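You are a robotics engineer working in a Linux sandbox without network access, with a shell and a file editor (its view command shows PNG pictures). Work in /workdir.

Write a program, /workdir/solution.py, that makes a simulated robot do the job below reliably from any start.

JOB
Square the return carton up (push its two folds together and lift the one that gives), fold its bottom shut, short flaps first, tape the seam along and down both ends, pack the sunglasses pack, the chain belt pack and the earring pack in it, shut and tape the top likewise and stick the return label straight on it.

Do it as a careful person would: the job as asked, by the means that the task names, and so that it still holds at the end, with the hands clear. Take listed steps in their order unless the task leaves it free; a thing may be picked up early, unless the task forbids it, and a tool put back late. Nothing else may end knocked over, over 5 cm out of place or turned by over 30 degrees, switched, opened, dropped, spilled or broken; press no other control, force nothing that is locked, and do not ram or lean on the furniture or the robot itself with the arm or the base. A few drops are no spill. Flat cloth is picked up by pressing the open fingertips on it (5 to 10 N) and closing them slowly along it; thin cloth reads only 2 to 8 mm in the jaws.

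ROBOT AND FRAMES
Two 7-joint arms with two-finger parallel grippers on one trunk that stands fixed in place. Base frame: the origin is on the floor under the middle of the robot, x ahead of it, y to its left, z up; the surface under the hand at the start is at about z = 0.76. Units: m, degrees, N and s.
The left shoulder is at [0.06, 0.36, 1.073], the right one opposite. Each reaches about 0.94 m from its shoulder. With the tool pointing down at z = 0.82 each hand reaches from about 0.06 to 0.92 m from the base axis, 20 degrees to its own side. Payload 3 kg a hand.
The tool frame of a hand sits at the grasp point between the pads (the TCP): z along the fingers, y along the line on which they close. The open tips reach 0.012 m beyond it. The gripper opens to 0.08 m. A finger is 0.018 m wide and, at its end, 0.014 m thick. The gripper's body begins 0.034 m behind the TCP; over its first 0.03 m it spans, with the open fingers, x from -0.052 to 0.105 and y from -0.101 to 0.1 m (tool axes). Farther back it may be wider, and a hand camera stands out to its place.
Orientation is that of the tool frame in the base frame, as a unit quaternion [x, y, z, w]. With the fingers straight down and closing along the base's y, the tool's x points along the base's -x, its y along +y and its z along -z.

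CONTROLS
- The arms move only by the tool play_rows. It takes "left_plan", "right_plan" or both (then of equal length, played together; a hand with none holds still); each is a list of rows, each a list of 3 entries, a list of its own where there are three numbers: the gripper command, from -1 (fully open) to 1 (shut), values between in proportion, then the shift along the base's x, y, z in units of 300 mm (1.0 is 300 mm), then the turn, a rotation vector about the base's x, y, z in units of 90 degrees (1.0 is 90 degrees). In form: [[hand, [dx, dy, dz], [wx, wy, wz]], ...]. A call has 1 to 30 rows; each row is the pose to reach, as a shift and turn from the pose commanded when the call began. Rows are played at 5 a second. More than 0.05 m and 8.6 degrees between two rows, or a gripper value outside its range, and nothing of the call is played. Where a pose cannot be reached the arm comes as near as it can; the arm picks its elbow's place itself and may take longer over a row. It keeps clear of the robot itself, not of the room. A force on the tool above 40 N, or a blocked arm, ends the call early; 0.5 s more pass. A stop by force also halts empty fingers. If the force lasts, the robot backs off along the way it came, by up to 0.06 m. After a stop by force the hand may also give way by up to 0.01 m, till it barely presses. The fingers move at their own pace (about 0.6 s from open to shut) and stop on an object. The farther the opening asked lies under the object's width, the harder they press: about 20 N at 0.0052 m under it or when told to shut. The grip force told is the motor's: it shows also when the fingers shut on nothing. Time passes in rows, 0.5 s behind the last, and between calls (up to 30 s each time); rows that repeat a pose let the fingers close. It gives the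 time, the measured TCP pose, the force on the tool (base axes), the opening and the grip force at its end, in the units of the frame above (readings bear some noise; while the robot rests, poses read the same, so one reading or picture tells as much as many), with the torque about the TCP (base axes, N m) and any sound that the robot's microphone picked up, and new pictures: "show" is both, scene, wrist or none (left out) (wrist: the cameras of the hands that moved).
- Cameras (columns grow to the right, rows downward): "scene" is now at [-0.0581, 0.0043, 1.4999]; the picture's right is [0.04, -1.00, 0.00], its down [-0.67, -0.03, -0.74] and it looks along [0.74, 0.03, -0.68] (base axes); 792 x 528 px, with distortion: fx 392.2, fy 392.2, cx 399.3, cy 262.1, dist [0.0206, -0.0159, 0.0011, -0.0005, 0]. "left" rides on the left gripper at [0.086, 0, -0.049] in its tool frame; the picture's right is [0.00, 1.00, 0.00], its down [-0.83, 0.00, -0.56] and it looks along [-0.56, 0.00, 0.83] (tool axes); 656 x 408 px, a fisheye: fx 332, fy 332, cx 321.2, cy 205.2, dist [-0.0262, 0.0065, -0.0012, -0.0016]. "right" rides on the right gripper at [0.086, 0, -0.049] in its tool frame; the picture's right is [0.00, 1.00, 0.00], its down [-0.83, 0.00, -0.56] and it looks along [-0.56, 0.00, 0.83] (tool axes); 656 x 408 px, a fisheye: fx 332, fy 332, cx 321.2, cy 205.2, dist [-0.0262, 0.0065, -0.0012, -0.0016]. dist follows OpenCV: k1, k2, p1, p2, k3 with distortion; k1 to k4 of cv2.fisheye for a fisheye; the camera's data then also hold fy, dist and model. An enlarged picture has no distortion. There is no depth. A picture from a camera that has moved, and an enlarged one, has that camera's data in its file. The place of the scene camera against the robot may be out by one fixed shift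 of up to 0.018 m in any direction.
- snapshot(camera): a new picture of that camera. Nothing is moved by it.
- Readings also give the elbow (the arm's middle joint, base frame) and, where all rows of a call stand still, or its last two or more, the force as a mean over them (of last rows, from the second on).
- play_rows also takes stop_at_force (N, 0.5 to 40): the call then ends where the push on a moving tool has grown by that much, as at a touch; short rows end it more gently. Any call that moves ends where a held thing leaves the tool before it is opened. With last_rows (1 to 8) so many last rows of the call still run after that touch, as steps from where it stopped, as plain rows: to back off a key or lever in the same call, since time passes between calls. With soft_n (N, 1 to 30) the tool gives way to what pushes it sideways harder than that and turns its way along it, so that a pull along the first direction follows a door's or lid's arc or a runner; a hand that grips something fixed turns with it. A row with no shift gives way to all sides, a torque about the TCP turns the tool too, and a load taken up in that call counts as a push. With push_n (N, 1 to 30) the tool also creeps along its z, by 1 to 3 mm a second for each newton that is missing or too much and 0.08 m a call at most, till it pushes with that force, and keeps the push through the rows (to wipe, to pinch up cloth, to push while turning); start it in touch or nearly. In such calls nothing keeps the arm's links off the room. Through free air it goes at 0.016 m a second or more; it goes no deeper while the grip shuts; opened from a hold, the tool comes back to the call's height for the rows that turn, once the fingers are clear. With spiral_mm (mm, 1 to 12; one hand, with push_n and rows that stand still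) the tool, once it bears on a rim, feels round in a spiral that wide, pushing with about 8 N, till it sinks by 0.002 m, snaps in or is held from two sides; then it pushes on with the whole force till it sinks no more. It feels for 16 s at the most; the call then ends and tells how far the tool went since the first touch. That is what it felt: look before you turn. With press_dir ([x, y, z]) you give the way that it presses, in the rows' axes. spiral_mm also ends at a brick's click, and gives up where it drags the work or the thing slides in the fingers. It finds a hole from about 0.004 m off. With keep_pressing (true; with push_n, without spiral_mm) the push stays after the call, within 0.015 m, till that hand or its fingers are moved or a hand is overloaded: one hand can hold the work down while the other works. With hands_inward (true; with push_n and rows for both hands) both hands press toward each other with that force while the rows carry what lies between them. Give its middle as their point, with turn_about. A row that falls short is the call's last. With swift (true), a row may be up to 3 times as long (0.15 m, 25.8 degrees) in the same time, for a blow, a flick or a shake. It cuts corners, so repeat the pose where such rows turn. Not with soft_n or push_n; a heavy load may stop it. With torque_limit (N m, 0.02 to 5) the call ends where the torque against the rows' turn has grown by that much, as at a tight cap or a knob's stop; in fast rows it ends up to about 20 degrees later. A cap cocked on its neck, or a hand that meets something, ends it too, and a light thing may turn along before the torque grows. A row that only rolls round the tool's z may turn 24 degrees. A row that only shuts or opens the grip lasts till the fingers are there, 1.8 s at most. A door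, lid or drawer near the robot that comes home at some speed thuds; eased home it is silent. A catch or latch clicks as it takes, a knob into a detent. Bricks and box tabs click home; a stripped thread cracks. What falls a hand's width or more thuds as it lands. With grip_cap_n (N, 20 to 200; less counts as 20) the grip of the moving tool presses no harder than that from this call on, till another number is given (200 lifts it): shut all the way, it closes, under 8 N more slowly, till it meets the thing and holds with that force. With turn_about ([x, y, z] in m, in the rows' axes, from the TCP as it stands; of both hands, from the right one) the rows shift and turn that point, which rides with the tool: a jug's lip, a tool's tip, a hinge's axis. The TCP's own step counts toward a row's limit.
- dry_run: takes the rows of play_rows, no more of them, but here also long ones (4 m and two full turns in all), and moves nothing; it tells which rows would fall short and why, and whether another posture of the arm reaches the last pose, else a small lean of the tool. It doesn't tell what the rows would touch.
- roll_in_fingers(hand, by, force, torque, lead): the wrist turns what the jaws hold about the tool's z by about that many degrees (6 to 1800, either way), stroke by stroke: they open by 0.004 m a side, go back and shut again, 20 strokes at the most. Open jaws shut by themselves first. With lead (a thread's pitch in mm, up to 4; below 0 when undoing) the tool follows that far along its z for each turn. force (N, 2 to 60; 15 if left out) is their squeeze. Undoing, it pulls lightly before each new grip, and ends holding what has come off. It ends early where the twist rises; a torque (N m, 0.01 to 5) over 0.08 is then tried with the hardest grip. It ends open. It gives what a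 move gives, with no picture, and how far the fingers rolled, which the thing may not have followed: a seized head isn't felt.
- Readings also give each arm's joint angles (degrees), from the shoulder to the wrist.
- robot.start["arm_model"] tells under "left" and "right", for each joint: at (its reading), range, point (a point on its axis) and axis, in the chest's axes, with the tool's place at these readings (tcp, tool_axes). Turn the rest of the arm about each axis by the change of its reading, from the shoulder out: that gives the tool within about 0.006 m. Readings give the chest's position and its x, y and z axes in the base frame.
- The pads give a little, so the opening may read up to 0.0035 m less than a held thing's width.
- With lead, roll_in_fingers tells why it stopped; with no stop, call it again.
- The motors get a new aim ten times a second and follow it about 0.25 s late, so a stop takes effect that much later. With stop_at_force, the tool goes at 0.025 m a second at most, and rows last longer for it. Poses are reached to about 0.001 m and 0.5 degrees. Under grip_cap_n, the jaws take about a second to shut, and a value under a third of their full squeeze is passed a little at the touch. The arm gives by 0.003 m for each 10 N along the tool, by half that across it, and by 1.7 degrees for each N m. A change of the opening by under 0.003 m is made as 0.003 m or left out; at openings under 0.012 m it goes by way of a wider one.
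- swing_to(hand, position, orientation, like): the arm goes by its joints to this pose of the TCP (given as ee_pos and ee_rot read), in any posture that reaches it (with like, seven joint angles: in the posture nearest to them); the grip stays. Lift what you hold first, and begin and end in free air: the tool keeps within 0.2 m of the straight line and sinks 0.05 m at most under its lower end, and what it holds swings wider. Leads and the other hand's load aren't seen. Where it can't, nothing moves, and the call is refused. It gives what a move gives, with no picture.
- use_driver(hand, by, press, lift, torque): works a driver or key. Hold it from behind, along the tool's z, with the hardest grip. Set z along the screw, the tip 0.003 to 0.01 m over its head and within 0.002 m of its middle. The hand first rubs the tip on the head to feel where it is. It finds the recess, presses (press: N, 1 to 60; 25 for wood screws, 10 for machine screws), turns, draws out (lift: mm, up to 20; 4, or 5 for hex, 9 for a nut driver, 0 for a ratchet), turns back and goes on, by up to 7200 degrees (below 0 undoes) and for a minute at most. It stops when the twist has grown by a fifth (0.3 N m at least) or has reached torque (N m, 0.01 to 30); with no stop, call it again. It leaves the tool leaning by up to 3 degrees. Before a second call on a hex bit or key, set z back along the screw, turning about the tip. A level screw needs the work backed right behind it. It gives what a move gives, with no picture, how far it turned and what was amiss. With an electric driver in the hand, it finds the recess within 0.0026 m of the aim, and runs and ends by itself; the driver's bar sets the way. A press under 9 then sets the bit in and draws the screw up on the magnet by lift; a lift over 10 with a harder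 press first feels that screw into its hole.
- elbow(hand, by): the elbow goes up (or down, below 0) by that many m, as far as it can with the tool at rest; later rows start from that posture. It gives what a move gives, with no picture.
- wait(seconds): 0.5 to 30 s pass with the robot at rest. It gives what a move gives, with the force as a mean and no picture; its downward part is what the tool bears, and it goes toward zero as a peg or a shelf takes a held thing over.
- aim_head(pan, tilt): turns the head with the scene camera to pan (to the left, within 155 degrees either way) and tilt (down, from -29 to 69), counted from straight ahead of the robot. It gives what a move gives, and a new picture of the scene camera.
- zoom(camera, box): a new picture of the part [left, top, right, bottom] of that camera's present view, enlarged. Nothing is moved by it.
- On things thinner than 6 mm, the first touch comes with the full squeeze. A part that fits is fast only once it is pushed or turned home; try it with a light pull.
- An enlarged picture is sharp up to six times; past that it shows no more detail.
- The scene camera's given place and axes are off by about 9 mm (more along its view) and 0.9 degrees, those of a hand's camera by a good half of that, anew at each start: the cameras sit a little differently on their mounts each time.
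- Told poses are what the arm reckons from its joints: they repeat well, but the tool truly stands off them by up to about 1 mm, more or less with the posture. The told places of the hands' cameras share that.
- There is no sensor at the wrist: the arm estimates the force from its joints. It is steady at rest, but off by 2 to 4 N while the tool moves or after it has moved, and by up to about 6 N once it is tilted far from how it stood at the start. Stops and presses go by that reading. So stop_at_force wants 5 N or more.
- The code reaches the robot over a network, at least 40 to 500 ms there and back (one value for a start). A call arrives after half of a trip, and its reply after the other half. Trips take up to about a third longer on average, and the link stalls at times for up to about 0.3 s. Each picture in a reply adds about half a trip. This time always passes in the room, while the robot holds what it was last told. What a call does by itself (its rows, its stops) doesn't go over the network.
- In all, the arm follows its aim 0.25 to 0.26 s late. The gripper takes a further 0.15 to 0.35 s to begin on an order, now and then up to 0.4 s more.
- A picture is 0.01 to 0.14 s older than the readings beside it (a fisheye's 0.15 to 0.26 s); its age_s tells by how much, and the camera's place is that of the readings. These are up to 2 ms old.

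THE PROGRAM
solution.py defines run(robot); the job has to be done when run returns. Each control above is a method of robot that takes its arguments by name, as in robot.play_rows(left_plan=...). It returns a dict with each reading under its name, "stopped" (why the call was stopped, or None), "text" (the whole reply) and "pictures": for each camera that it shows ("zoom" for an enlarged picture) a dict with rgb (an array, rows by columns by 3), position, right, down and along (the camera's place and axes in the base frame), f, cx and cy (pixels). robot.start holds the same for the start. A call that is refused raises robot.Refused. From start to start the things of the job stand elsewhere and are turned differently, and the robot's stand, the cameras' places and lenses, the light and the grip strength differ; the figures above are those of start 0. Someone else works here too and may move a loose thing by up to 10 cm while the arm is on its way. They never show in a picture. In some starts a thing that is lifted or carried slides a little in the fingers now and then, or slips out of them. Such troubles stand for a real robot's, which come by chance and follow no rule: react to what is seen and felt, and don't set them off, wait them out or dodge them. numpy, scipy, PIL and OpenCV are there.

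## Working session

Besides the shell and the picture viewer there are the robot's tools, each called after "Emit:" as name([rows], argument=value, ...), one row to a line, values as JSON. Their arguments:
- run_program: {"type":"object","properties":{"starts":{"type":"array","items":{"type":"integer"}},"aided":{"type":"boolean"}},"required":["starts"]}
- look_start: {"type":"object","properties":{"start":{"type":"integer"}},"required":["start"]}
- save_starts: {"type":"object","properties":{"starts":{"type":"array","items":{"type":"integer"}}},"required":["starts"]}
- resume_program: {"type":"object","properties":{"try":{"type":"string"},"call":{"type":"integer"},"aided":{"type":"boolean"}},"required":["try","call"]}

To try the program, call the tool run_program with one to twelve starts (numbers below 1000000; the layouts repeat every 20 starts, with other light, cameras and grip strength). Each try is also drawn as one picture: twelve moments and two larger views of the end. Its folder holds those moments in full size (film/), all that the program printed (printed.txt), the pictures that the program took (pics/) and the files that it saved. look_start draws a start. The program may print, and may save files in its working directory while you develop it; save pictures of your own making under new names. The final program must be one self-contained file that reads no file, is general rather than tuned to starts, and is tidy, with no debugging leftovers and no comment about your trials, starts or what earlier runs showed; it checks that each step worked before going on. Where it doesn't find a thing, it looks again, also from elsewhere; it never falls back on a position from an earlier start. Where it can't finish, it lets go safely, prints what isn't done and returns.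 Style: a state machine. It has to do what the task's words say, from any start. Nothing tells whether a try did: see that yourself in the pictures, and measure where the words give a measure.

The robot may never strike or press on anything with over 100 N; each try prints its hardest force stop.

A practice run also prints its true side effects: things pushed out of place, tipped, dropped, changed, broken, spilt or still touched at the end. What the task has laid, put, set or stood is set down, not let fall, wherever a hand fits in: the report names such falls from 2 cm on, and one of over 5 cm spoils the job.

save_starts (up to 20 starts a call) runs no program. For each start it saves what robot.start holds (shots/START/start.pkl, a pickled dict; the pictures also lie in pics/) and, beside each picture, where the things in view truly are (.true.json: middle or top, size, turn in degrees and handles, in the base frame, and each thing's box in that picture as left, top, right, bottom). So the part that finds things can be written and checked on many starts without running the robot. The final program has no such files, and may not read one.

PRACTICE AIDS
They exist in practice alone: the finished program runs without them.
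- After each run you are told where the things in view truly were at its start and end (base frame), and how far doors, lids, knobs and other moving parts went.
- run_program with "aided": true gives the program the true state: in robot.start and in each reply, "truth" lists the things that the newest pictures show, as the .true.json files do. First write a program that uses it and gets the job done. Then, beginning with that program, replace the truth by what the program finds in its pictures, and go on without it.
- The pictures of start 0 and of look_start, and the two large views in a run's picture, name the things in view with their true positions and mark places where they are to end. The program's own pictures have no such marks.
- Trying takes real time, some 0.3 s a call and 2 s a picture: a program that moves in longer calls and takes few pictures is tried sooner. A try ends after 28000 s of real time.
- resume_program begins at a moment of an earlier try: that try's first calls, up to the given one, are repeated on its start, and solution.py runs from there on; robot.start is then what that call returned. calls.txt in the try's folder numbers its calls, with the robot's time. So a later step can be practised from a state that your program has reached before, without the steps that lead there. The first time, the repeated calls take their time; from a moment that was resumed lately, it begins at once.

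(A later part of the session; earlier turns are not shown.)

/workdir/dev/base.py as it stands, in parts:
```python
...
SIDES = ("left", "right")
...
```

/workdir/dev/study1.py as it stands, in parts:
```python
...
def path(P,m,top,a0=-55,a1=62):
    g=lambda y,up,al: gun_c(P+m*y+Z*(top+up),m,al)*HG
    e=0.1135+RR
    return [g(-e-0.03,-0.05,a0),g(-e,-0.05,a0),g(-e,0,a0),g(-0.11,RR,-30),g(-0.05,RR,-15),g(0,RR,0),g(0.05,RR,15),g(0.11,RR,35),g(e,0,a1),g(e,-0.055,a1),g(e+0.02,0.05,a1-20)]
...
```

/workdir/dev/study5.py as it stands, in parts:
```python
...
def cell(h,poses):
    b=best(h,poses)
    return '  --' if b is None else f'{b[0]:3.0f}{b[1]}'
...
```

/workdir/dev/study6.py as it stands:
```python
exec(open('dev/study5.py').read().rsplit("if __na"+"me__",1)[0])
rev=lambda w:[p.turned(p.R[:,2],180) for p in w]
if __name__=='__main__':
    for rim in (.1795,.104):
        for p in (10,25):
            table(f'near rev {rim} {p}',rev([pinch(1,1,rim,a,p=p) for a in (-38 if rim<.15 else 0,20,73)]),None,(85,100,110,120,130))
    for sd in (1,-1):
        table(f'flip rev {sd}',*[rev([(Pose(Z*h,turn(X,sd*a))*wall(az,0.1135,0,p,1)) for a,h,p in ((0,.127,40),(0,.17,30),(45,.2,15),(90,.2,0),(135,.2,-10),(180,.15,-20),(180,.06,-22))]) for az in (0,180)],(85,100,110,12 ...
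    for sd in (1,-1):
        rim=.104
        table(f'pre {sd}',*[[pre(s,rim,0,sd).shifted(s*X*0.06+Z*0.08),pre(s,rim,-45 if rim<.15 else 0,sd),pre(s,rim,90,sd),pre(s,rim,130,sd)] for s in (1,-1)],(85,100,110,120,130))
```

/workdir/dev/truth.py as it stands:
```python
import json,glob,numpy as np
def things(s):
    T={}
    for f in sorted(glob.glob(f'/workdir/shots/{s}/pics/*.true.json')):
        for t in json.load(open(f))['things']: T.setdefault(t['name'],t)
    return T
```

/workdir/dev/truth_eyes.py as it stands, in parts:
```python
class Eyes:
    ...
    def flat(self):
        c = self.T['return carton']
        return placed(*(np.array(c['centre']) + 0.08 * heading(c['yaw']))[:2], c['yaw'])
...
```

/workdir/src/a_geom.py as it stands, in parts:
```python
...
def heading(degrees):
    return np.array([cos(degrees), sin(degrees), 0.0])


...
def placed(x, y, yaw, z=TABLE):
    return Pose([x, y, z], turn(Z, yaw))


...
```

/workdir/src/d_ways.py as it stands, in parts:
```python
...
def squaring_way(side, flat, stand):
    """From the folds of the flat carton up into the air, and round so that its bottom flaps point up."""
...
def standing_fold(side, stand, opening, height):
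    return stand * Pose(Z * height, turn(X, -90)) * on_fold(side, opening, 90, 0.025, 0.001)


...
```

```bash
cd /workdir; cat > dev/study9.py <<'EOF'
import sys; sys.path.insert(0,'dev')
from truth import things
exec(open('dev/study6.py').read().rsplit("if __na"+"me__",1)[0]); exec(open('src/d_ways.py').read())
np.set_printoptions(linewidth=200,suppress=True)
for n in (4,3,17,0,19,12):
    c=things(n)['return carton']; flat=placed(*(np.array(c['centre'])+0.08*heading(c['yaw']))[:2],c['yaw'])
    o=f'{n} '
    for yaw in (-85,-100,-115,-130):
        stand=placed(flat.p[0]-0.01,flat.p[1]+0.05,yaw); o+=f' | {yaw}'
        for h in SIDES:
            w=squaring_way(h,flat,stand)+[standing_fold(h,stand,130,0.135)]
            o+=' '+cell(h,w[:5])+cell(h,w[:11])+cell(h,w[:13])+cell(h,w)
    print(o)
EOF
export OMP_NUM_THREADS=1; python3 dev/study9.py; grep -E "^\[" runs/011*/printed.txt
```

```text
4  | -85  21J  7b  4t-62t  44J 44J 44J 44J | -100  21J  7b  7b-54t  44J 42J 42J 42J | -115  21J  7b  7b-32t  44J 25J 24J 24J | -130  21J  7b  74 -3t  44J 10J 10J 10J
3  | -85 -45t-45t-45t-75t  45J 42J 42J 40J | -100 -45t-45t-45t-67b  45J 25J 25J 25J | -115 -45t-45t-45t-60t  45J  8J  7J  7J | -130 -45t-45t-45t-45t  45J  --  --  --
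17  | -85   --  --  --  --  42J 42J 42J 42J | -100   --  --  --  --  42J 42J 42J 42J | -115   --  --  --  --  42J 38J 37J 37J | -130   --  --  --  --  42J 23J 22J 22J
0  | -85  29t 27t 19J  0J  466 466 466 466 | -100  29t 29t 29t  4J  466 466 466 466 | -115  29t 164 134  6J  466 39J 39J 39J | -130  29t  --  --  --  466 26J 26J 26J
19  | -85  21J -1b -1b-59t  50J 50J 50J 50J | -100  21J -1b -1b-46t  50J 50J 50J 50J | -115  21J -1b -1b-21b  50J 36J 35J 35J | -130  21J  --  --  --  50J 19J 19J 19J
12  | -85  22J  6b  6b-63t  47J 47J 47J 47J | -100  22J  6b  6b-42t  47J 47J 47J 47J | -115  22J  6b  6b -9t  47J 38J 38J 38J | -130  22J  --  --  --  47J 256 256 256
[-30.0, 79.6, 69.6, 108.2, 54.2, 28.2, 36.4] [-28.3, 39.2, -1.5, 112.0, 66.7, 103.2, 25.7]
```

```bash
cd /workdir; ls; wc -l src/*.py dev/*.py
```

```text
dev
pics
runs
shots
solution.py
src
start0
   117 src/a_geom.py
    84 src/b_chain.py
   168 src/c_arms.py
   151 src/d_ways.py
   278 src/h_job.py
   124 dev/base.py
    34 dev/cam.py
    62 dev/chain.py
    49 dev/dbg.py
    55 dev/devrun.py
    33 dev/e1.py
    25 dev/e10.py
    32 dev/e11.py
    45 dev/e12.py
    28 dev/e13.py
    19 dev/e14.py
    20 dev/e15.py
    47 dev/e2.py
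    47 dev/e3.py
    47 dev/e4.py
    57 dev/e5.py
    19 dev/e6.py
    27 dev/e7.py
    30 dev/e8.py
    34 dev/e9.py
    96 dev/ex.py
    73 dev/fake.py
    52 dev/kin.py
    19 dev/lib0.py
    14 dev/mont.py
    48 dev/study1.py
    14 dev/study2.py
    40 dev/study3.py
    50 dev/study4.py
    46 dev/study5.py
    11 dev/study6.py
     6 dev/study7.py
    11 dev/study8.py
    13 dev/study9.py
     6 dev/truth.py
    42 dev/truth_eyes.py
  2173 total
```

```bash
cd /workdir; cat src/a_geom.py src/b_chain.py
```

```text
import itertools
import math

import cv2
import numpy as np
from scipy.optimize import least_squares, minimize
from scipy.spatial.transform import Rotation as Rot

X, Y, Z = np.eye(3)
SIDES = ("left", "right")
TABLE = 0.76


def sin(degrees):
    return math.sin(math.radians(degrees))


def cos(degrees):
    return math.cos(math.radians(degrees))


def unit(v):
    return np.asarray(v, float) / np.linalg.norm(v)


def heading(degrees):
    return np.array([cos(degrees), sin(degrees), 0.0])


def azimuth(v):
    return math.degrees(math.atan2(v[1], v[0]))


def wrap(degrees, period=360.0):
    return (degrees + period / 2) % period - period / 2


def turn(axis, degrees):
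    return Rot.from_rotvec(unit(axis) * math.radians(degrees)).as_matrix()


def axes(z, x):
    """The rotation whose z axis is z and whose x axis lies as near to x as it can."""
    z = unit(z)
    x = unit(np.asarray(x, float) - z * np.dot(x, z))
    return np.stack([x, np.cross(z, x), z], 1)


class Trouble(Exception):
    """A step did not work out."""


class Pose:
    """A place and an orientation; for a hand also the opening of its jaws (None: as they are)."""

    def __init__(self, p, R=None, jaws=None):
        self.p = np.array(p, float)
        self.R = np.eye(3) if R is None else np.array(R, float)
        self.jaws = jaws

    def __mul__(self, other):
        if isinstance(other, Pose):
            return Pose(self.p + self.R @ other.p, self.R @ other.R, other.jaws)
        return self.p + np.asarray(other, float) @ self.R.T

    def inv(self):
        return Pose(-self.R.T @ self.p, self.R.T)

    def shifted(self, d):
        return Pose(self.p + np.asarray(d, float), self.R, self.jaws)

    def back(self, distance):
        return self.shifted(-distance * self.R[:, 2])

    def turned(self, axis, degrees, about=None):
        T = turn(axis, degrees)
        centre = self.p if about is None else np.asarray(about, float)
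        return Pose(centre + T @ (self.p - centre), T @ self.R, self.jaws)

    def reversed(self):
        return self.turned(self.R[:, 2], 180)

    def opened(self, jaws):
        return Pose(self.p, self.R, jaws)

    def gap(self, other):
        return (float(np.linalg.norm(other.p - self.p)),
                math.degrees(Rot.from_matrix(other.R @ self.R.T).magnitude()))

    def toward(self, other, s):
        w = Rot.from_matrix(other.R @ self.R.T).as_rotvec()
        jaws = other.jaws if None in (self.jaws, other.jaws) else self.jaws + s * (other.jaws - self.jaws)
        return Pose(self.p + s * (other.p - self.p), Rot.from_rotvec(s * w).as_matrix() @ self.R, jaws)

    @property
    def yaw(self):
        return azimuth(self.R[:, 0])


def placed(x, y, yaw, z=TABLE):
    return Pose([x, y, z], turn(Z, yaw))


def tip(point, z, x, jaws=None):
    """The tool pose that has the ends of the fingers at the point."""
    return Pose(point, axes(z, x), jaws).back(0.012)


def refine(poses, step, spin):
    """The same way, with poses put in between so that none is too far from the one before."""
    way = [poses[0]]
    for goal in poses[1:]:
        start = way[-1]
        distance, angle = start.gap(goal)
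        n = max(1, math.ceil(max(distance / step, angle / spin) - 1e-6))
        way += [start.toward(goal, (k + 1) / n) for k in range(n)]
    return way


class Chain:
    """Kinematics of one arm, for many postures at once."""

    RADII = np.array([0.07, 0.07, 0.065, 0.065, 0.065, 0.06, 0.055, 0.05, 0.055, 0.05, 0.048, 0.04, 0.04, 0.025, 0.015])
    HAND = np.array([[0, 0, -0.21], [0, 0, -0.14], [0, 0.07, -0.07], [0, -0.07, -0.07], [0.096, 0, -0.069], [0, 0, 0]])

    def __init__(self, model, chest):
        self.q0 = np.radians(model["at"])
        self.limits = np.radians(model["range"])
        self.points = np.array(model["point"]) + chest
        self.axes = np.array([unit(a) for a in model["axis"]])
        self.tcp = np.array(model["tcp"]) + chest
        self.tool = Rot.from_matrix(np.array(model["tool_axes"]).T).as_matrix()
        self.skews = [np.cross(np.eye(3), a) for a in self.axes]
        self.shoulder = self.points[0]

    def forward(self, q):
        R, t = np.tile(np.eye(3), (len(q), 1, 1)), np.zeros((len(q), 3))
        points, ways = [], []
        for i, K in enumerate(self.skews):
            points.append(R @ self.points[i] + t)
            ways.append(R @ self.axes[i])
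            d = (q[:, i] - self.q0[i])[:, None, None]
            R = R @ (np.eye(3) + np.sin(d) * K + (1 - np.cos(d)) * (K @ K))
            t = points[-1] - R @ self.points[i]
        return R @ self.tcp + t, R @ self.tool, np.stack(points, 1), np.stack(ways, 1)

    def solve(self, q, pose, rounds):
        """The postures nearest to q that reach the pose, and by how much each misses it."""
        middle, half = self.limits.mean(1), np.ptp(self.limits, axis=1) / 2
        for left in range(rounds, -1, -1):
            p, R, points, ways = self.forward(q)
            e = np.c_[pose.p - p, 0.3 * Rot.from_matrix(pose.R @ R.transpose(0, 2, 1)).as_rotvec()]
            if not left:
                return q, np.linalg.norm(e, axis=1)
            Jt = np.concatenate([np.cross(ways, p[:, None] - points), 0.3 * ways], 2)
            J = Jt.transpose(0, 2, 1)
            ease = -0.05 * ((q - middle) / half) ** 9 * (left > 2)
            e = e - (J @ ease[..., None])[..., 0]
            dq = ease + (Jt @ np.linalg.solve(J @ Jt + 1e-4 * np.eye(6), e[..., None]))[..., 0]
            dq *= np.minimum(1, 0.35 / (np.abs(dq).max(1, keepdims=True) + 1e-9))
            q = np.clip(q + dq, *self.limits.T)

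    def balls(self, q):
        """Centres of the balls that stand for the arm: base, shoulder, upper arm, elbow, forearm, wrist, hand."""
        p, R, at, ways = self.forward(q)
        arm = [at[:, 0] - 0.14 * Z, at[:, 0], (at[:, 0] + at[:, 2]) / 2, at[:, 2], at[:, 3],
               at[:, 4] - 0.28 * ways[:, 4], at[:, 4] - 0.15 * ways[:, 4], at[:, 4] + 0.05 * ways[:, 5], at[:, 4]]
        return np.concatenate([np.stack(arm, 1), p[:, None] + self.HAND @ R.transpose(0, 2, 1)], 1)

    def room(self, a, b, these=slice(None), those=slice(None)):
        d = np.linalg.norm(a[..., these, None, :] - b[..., None, those, :], axis=-1)
        return (d - self.RADII[these, None] - self.RADII[those]).min((-1, -2))

    def comfort(self, q):
        """How far postures are from joint limits, singularities, the arm itself and the table, in degrees."""
        balls, degrees = self.balls(q), np.degrees(q)
        trunk = np.linalg.norm(balls[:, 4:, :2] - [-0.05, 0], axis=2) - self.RADII[4:] - 0.13
        return np.stack([np.degrees(np.minimum(q - self.limits[:, 0], self.limits[:, 1] - q)).min(1),
                         degrees[:, 5] - 8, degrees[:, 3] - 32,
                         500 * self.room(balls, balls, slice(7, None), slice(0, 3)),
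                         1000 * (balls[:, 3:11, 2] - self.RADII[3:11] - TABLE).min(1), 500 * trunk.min(1)], 1)

    def seeds(self, pose):
        aim = math.radians(azimuth(pose.back(0.2).p - self.shoulder))
        shoulders = [(0, 0.2, 0), (0, -0.5, 0)] + [(s * a, b, -s * a) for s in (1, -1)
                                                   for a, b in ((0.8, 0.5), (1.2, 1.0), (1.0, -0.7))]
        return np.array([[aim + a, b, c, 2.1, e, 1.2, g] for a, b, c in shoulders
                         for e in (-1.6, 0, 1.6) for g in (-2.8, -0.8, 1.2)])

    def follow(self, q, poses):
        """Leads postures along a way; gives those that get through, as (way, posture, joint), and their comfort."""
        track, worst = [], np.full((len(q), 6), 60.0)
        for k, pose in enumerate(refine(poses, 0.12, 25)):
            q, miss = self.solve(q, pose, 4 if k else 22)
            good = miss < 0.004
            q, worst, track = q[good], worst[good], [t[good] for t in track]
            if not len(q):
                break
            track.append(q)
            worst = np.minimum(worst, self.comfort(q))
        return np.array(track), worst
```

```bash
cd /workdir; cat src/c_arms.py src/d_ways.py
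```

```text
class Arms:
    """Moves the hands: along given ways by rows, and from one way to the next by planned swings."""

    def __init__(self, robot):
        self.robot, self.last = robot, robot.start
        chest = np.array(robot.start["chest position"])
        self.chains = {h: Chain(robot.start["arm_model"][h], chest) for h in SIDES}
        self.aim = {h: self.pose(h).opened(min(0.08, self.opening(h))) for h in SIDES}
        self.load = {h: [] for h in SIDES}
        self.blocks = {}
        self.heard = []

    def pose(self, h):
        return Pose(self.last[h + "_ee_pos"], Rot.from_quat(self.last[h + "_ee_rot"]).as_matrix())

    def joints(self, h):
        return np.radians(self.last[h + "_joint angles"])

    def force(self, h):
        return np.array(self.last[h + "_ft_force"], float)

    def opening(self, h):
        return self.last[h + "_opening"]

    def call(self, control, **arguments):
        self.last = getattr(self.robot, control)(**arguments)
        self.heard += [line[6:].strip() for line in self.last["text"].splitlines() if line.startswith("heard:")]
        return self.last

    def settle(self, *hands):
        for h in hands:
            self.aim[h] = self.pose(h).opened(self.aim[h].jaws)

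    def move(self, left=None, right=None, step=0.045, spin=8.0, hold=0, feel=False, **options):
        """Leads one hand or both through poses. With feel, a stop is told (False) and is no trouble."""
        ways = {h: w if isinstance(w, list) else [w] for h, w in zip(SIDES, (left, right)) if w is not None}
        rows = {h: [self.aim[h]] for h in ways}
        for leg in range(max(map(len, ways.values()))):
            goals = {h: w[min(leg, len(w) - 1)] for h, w in ways.items()}
            count = max(len(refine([rows[h][-1], goals[h]], step, spin)) - 1 for h in ways)
            for h, goal in goals.items():
                start = rows[h][-1]
                goal = goal.opened(start.jaws) if goal.jaws is None else goal
                rows[h] += [start.toward(goal, (k + 1) / count) for k in range(count)]
        rows = {h: r[1:] + r[-1:] * hold for h, r in rows.items()}
        total = len(next(iter(rows.values())))
        calls = math.ceil(total / 30)
        for c in range(calls):
            part = {h: r[c * total // calls:(c + 1) * total // calls] for h, r in rows.items()}
            self.call("play_rows", **{h + "_plan": [self.row(h, q) for q in r] for h, r in part.items()}, **options)
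            self.aim.update({h: r[-1] for h, r in part.items()})
            short = [h for h in ways if np.any(np.array(self.aim[h].gap(self.pose(h))) > (0.018, 6))]
            if self.last["stopped"] or short:
                self.settle(*ways)
                if feel and self.last["stopped"]:
                    return False
                raise Trouble(self.last["stopped"] or f"the {short[0]} hand fell short")
        return True

    def row(self, h, q):
        w = Rot.from_matrix(q.R @ self.aim[h].R.T).as_rotvec() / (math.pi / 2)
        return [float(np.clip(1 - q.jaws / 0.04, -1, 1)), ((q.p - self.aim[h].p) / 0.3).tolist(), w.tolist()]

    def grip(self, hold=0, **jaws):
        self.move(**{h: self.aim[h].opened(j) for h, j in jaws.items()}, hold=hold)

    def postures(self, h, ways):
        """The best few ways to do one of the given ways: (comfort, index of the way, postures along it)."""
        chain, found = self.chains[h], []
        for index, way in enumerate(ways):
            track, worst = chain.follow(np.r_[[self.joints(h)], chain.seeds(way[0])], way)
            if len(worst):
                ease = worst.min(1)
                rank = np.minimum(ease, 30) + 0.1 * ease - 1.5 * np.abs(track[0] - self.joints(h)).sum(1)
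                found += [(rank[k], ease[k], index, track[:, k]) for k in np.argsort(-rank)[:8]]
        return sorted(found, key=lambda f: -f[0])[:12]

    def plan(self, **ways):
        """Postures for one hand or both, each given a list of ways to choose from; gives their comfort too."""
        chain, options = self.chains["left"], {}
        for h in SIDES:
            found = self.postures(h, ways[h]) if h in ways else [(99, 99, None, self.joints(h)[None])]
            options[h] = [(*f, self.chains[h].balls(f[3][np.linspace(0, len(f[3]) - 1, 8).round().astype(int)]))
                          for f in found]
        best = (-math.inf, -math.inf, None)
        for left, right in itertools.product(*options.values()):
            room = 10 + 400 * chain.room(left[4], right[4], slice(2, None), slice(2, None)).min()
            rank = min(left[0], right[0], room) + 0.05 * (left[0] + right[0])
            if rank > best[0]:
                choice = {h: (f[2], f[3][0]) for h, f in zip(SIDES, (left, right)) if h in ways}
                best = (rank, min(left[1], right[1], room), choice)
        return best[1:]

    def bring(self, **ways):
        """Takes the hands to where their ways begin, and tells for each which of its ways it is to go."""
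        _, choice = self.plan(**ways)
        if choice is None:
            raise Trouble("a pose is out of reach")
        chosen = {h: ways[h][index] for h, (index, _) in choice.items()}
        jaws = {h: w[0].jaws for h, w in chosen.items() if w[0].jaws not in (None, self.aim[h].jaws)}
        waiting = list(choice)
        while waiting:
            routes = {h: self.route(h, chosen[h][0], choice[h][1]) for h in waiting}
            h = max(waiting, key=lambda k: routes[k][0])
            for q in routes[h][1]:
                self.swing(h, q)
            waiting.remove(h)
        self.move(**{h: w[0] for h, w in chosen.items()}, hold=2 if jaws else 0)
        return chosen

    def clearance(self, h, q):
        chain, other = self.chains[h], SIDES[h == "left"]
        balls, radii = chain.balls(q), chain.RADII
        room = np.minimum(chain.room(balls, self.chains[other].balls(self.joints(other)[None]), slice(2, None)),
                          chain.comfort(q)[:, [3, 5]].min(1) / 500 + 0.03)
        p, R = chain.forward(q)[:2]
        for point, radius in self.load[h]:
            balls, radii = np.concatenate([balls, (p + R @ point)[:, None]], 1), np.r_[radii, radius]
        for pose, size in self.blocks.values():
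            local = pose.inv() * balls[:, 3:]
            outside = np.dstack([np.abs(local[..., :2]), local[..., 2]]) - size
            distance = np.linalg.norm(np.maximum(outside, 0), axis=2) + np.minimum(outside.max(2), 0)
            room = np.minimum(room, (distance - radii[3:]).min(1))
        return room

    def route(self, h, goal, posture):
        """Postures to swing through so that nothing is touched, and by how much that is missed (0: not at all)."""
        chain, start, best = self.chains[h], self.joints(h), None

        def raised(q, pose, lift):
            inward = unit((chain.shoulder - pose.p) * (X + Y)) * lift * 0.4
            outward = np.linalg.norm((chain.shoulder - pose.p)[:2]) < 0.5
            return [chain.solve(q[None], pose.shifted(Z * lift + (0 if outward else inward)), 10)[0][0]] if lift else []

        for first, last in ((0, 0), (0, 0.1), (0.1, 0), (0.1, 0.1), (0.2, 0.2), (0.3, 0.3)):
            stops = [start, *raised(start, self.pose(h), first), *raised(posture, goal, last), posture]
            q = np.concatenate([np.linspace(a, b, 12) for a, b in zip(stops, stops[1:])])
            room, places = self.clearance(h, q), chain.forward(q)[0]
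            ends = [room[k] + 0.15 * np.linalg.norm(places - places[k], axis=1) for k in (0, -1)]
            miss = min(0.0, (room - np.minimum(0.04, np.minimum(*ends)) + 0.008).min())
            if best is None or miss > best[0] + 0.003:
                best = (miss, stops[1:])
            if not miss:
                break
        return best

    def swing(self, h, posture, splits=2):
        chain, start = self.chains[h], self.joints(h)
        p, R = chain.forward(np.linspace(start, posture, 9))[:2]
        if np.abs(posture - start).max() < 0.02:
            return
        bent = np.linalg.norm(p - np.linspace(p[0], p[-1], 9), axis=1).max() > 0.17
        if not splits or not (bent or p[:, 2].min() < min(p[0, 2], p[-1, 2]) - 0.04):
            try:
                self.call("swing_to", hand=h, position=p[-1].tolist(), like=np.degrees(posture).tolist(),
                          orientation=Rot.from_matrix(R[-1]).as_quat().tolist())
            except self.robot.Refused as refusal:
                if not splits:
                    raise Trouble(f"no way for the {h} arm: {refusal}") from refusal
            else:
                self.settle(h)
                if self.last["stopped"]:
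                    raise Trouble(self.last["stopped"])
                return
        self.swing(h, (start + posture) / 2, splits - 1)
        self.swing(h, posture, splits - 1)


# The carton's frame: origin on the table under its middle, x along the seam to the left, y toward the robot.
LENGTH, WIDTH, CARD, FLAP = 0.22, 0.16, 0.0035, 0.08
RIM = {"bottom": 0.1795, "top": 0.104}
FINGER, PAD = 0.00875, 0.014
PACKS = {"sunglasses": (0.15, 0.055, 0.04), "chain belt": (0.095, 0.056, 0.036), "earring": (0.075, 0.052, 0.028)}
LABEL, FEEDER = (0.114, 0.076), 0.075

# The tape gun's frame: x from the handle to the roller, z up as it lies.
GUN_HEIGHT, ROLLER, ROLLER_RADIUS = 0.029, np.array([0.14, -0.051, 0]), 0.0125
GUN_GRIP = Pose([-0.047, -0.0175, -0.002], axes([sin(28), 0, -cos(28)], X))
GUN_BALLS = (([0.031, 0.008, 0], 0.06), (ROLLER, 0.035), ([-0.135, -0.0175, 0], 0.025))


class Flap:
    """One of the four upper flaps. Its angle counts from upright, and grows as it is folded in."""

    def __init__(self, out, rim):
        self.out, self.along = np.asarray(out, float), np.cross(Z, out)
        self.long = abs(out[1]) > 0.5
        self.span = LENGTH if self.long else WIDTH
        self.hinge = self.out * (WIDTH if self.long else LENGTH) / 2 + Z * (rim + CARD * self.long)

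    def radial(self, angle):
        return Z * cos(angle) - self.out * sin(angle)

    def normal(self, angle):
        return self.out * cos(angle) + Z * sin(angle)

    def at(self, angle, radius, depth=CARD):
        return self.hinge + radius * self.radial(angle) + depth * self.normal(angle)


def touch(point, normal, z, x, jaws):
    """The hand with the foremost edge or corner of its finger ends on a point of a face."""
    R = axes(z, x)
    lead = np.sign(np.round(-np.asarray(normal) @ R, 3))
    return tip(point - R @ (lead * [FINGER, jaws / 2 + PAD, 0]), z, x, jaws)


def leaning(out, lean):
    return -out * sin(lean) - Z * cos(lean)


def both_rolls(way):
    return [way, [pose.reversed() for pose in way]]


def diamond(opening):
    """The length of the diagonal between the folds, and its angles with the short and the long wall."""
    length = math.sqrt(LENGTH ** 2 + WIDTH ** 2 + 2 * LENGTH * WIDTH * cos(opening))
    long = math.degrees(math.asin(WIDTH * sin(opening) / length))
    return length, opening - long, long


def on_fold(side, opening, tilt, jaws, squeeze):
    """A hand on its fold of the opening carton. Frame: x from the left fold to the right one, z to the upper walls."""
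    length, *angles = diamond(opening)
    upper, lower = angles if side == "left" else angles[::-1]
    z, y = np.array([sin(tilt), -cos(tilt)]), np.array([cos(tilt), sin(tilt)])
    up, down = np.array([-sin(upper), cos(upper)]), np.array([-sin(lower), -cos(lower)])
    if tilt >= 90 - lower:
        outer = np.linalg.solve([down, up], [CARD, CARD - jaws * (up @ y)])
    else:
        past = CARD * down + 0.002 * z
        outer = np.linalg.solve([y, up], [CARD * (down @ y), CARD - jaws * (up @ y)])
        outer = past if tilt < 45 or (outer - past) @ z < 0 else outer
    a, b = outer + y * jaws / 2
    s = 1 if side == "left" else -1
    return tip([s * (a + squeeze - length / 2), 0, b], [s * z[0], 0, z[1]], -Y, jaws)


def squaring_way(side, flat, stand):
    """From the folds of the flat carton up into the air, and round so that its bottom flaps point up."""
    s = 1 if side == "left" else -1
    tilt, height = (12, 0.0035) if side == "left" else (16, 0.009)
    across = s * X * cos(tilt) + Z * sin(tilt)
    beside = flat * tip(Z * height - s * X * 0.202 + 0.04 * across, leaning(-s * X, tilt), -Y, 0.08)
    pushed = beside.shifted(s * flat.R[:, 0] * 0.018)
    way = [beside.shifted(Z * 0.09), beside.shifted(Z * 0.02), beside, pushed, pushed.shifted(Z * 0.025 * (s < 0))]
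    for opening, tilts, jaws, height, nose, roll, squeeze, share in (
            (20, (20, 22), 0.08, 0.04, 5, 0, 0.003, 0), (30, (28, 26), 0.06, 0.06, 3, 0, 0.002, 0),
            (45, (38, 32), 0.04, 0.1, 0, 0, 0.002, 0.1), (60, (50, 42), 0.025, 0.14, 0, 0, 0.001, 0.4),
            (62, (70, 60), 0.025, 0.18, 0, 0, 0.001, 0.8), (66, (90, 90), 0.025, 0.23, 0, 0, 0.001, 1),
            (68, (90, 90), 0.025, 0.23, 0, 45, 0.001, 1), (70, (90, 90), 0.025, 0.22, 0, 90, 0.001, 1)):
        frame = flat.toward(stand, share) * Pose(Z * height, turn(Y, -nose) @ turn(X, -roll))
        way.append(frame * on_fold(side, opening, tilts[s < 0], jaws, squeeze))
    return way


def standing_fold(side, stand, opening, height):
    return stand * Pose(Z * height, turn(X, -90)) * on_fold(side, opening, 90, 0.025, 0.001)


def prefold_way(flap, start, camera):
    """Shut fingers bend a short flap far in, so that it stays low, and leave."""
    def on(angle):
        tilt = max(42, 8 - angle)
        radius = 0.042 + PAD * (1 if angle + tilt < 90 else -1)
        return touch(flap.at(angle, radius) + 0.025 * camera, flap.normal(angle), leaning(flap.out, tilt), camera, 0)

    near = on(start).shifted(flap.out * 0.035)
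    out = on(65).shifted(Z * 0.02)
    return [near.shifted(flap.out * 0.03 + Z * 0.05), near, *map(on, np.linspace(start, 130, 14)), on(110), on(90),
            on(75), out, out.back(0.09)]


def spread_way(flap, most, lean, camera):
    """Open fingers reach in behind an upright flap and bend it outward."""
    def on(angle):
        return touch(flap.at(angle, 0.058, 0), -flap.normal(angle), leaning(flap.out, lean), camera * flap.out, 0.06)

    inside = on(0).shifted(-flap.out * (0.012 + 0.022 * sin(lean)))
    arc = [on(a) for a in np.linspace(-max(lean, 10), -most, 7)]
    return [inside.shifted(Z * 0.07), inside, *arc, *arc[-2:1:-1], arc[2].shifted(Z * 0.09)]


def holder(rim, side, angle, lift=0.0):
    """Open fingers on the ends of both short flaps, close by one long flap."""
    point = side * 0.05 + Z * (rim + 0.078 * cos(angle) + CARD * sin(angle) + lift)
    return tip(point, -Z, side, min(0.08, LENGTH - 0.148 * sin(angle)))


def pinch(flap, end, angle, jaws, inset=0.018):
    """The hand at one end of a long flap, with the flap between its pads."""
    radial = flap.radial(angle)
    return Pose(flap.at(angle, 0.068, CARD / 2) + end * (LENGTH / 2 - inset),
                axes(-end * cos(10) - radial * sin(10), radial), jaws)


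def straddle(rim, angle, lift=0.0):
    """The left fingers on both long flaps, near the left end."""
    point = Flap(Y, rim).at(angle, 0.066)
    return touch(X * 0.065 + Z * (point[2] + lift), Z, leaning(X, 50), -X, min(0.08, 2 * point[1]))


def clamp(out, height, lean, gap):
    """Open fingers on the outside of the wall that faces out."""
    reach = abs(out @ [LENGTH, WIDTH, 0]) / 2 + CARD + gap
    return touch(out * reach + Z * height, out, leaning(out, lean), out, 0.07)


def taping(top, x, up, lean):
    """The tape gun with its roller's axle at x, up over the carton's top, and its handle leaning to the left."""
    return Pose(X * x + Z * (top + up), axes(Y, leaning(X, lean))) * Pose(-ROLLER)


def pack_grip(size, roll):
    """The hand on a pack (frame: under its middle, x along it), leaning so that its camera is high."""
    return Pose(Z * (size[2] - 0.003), axes(leaning(-roll * X, 15), roll * X), 0.08)
```

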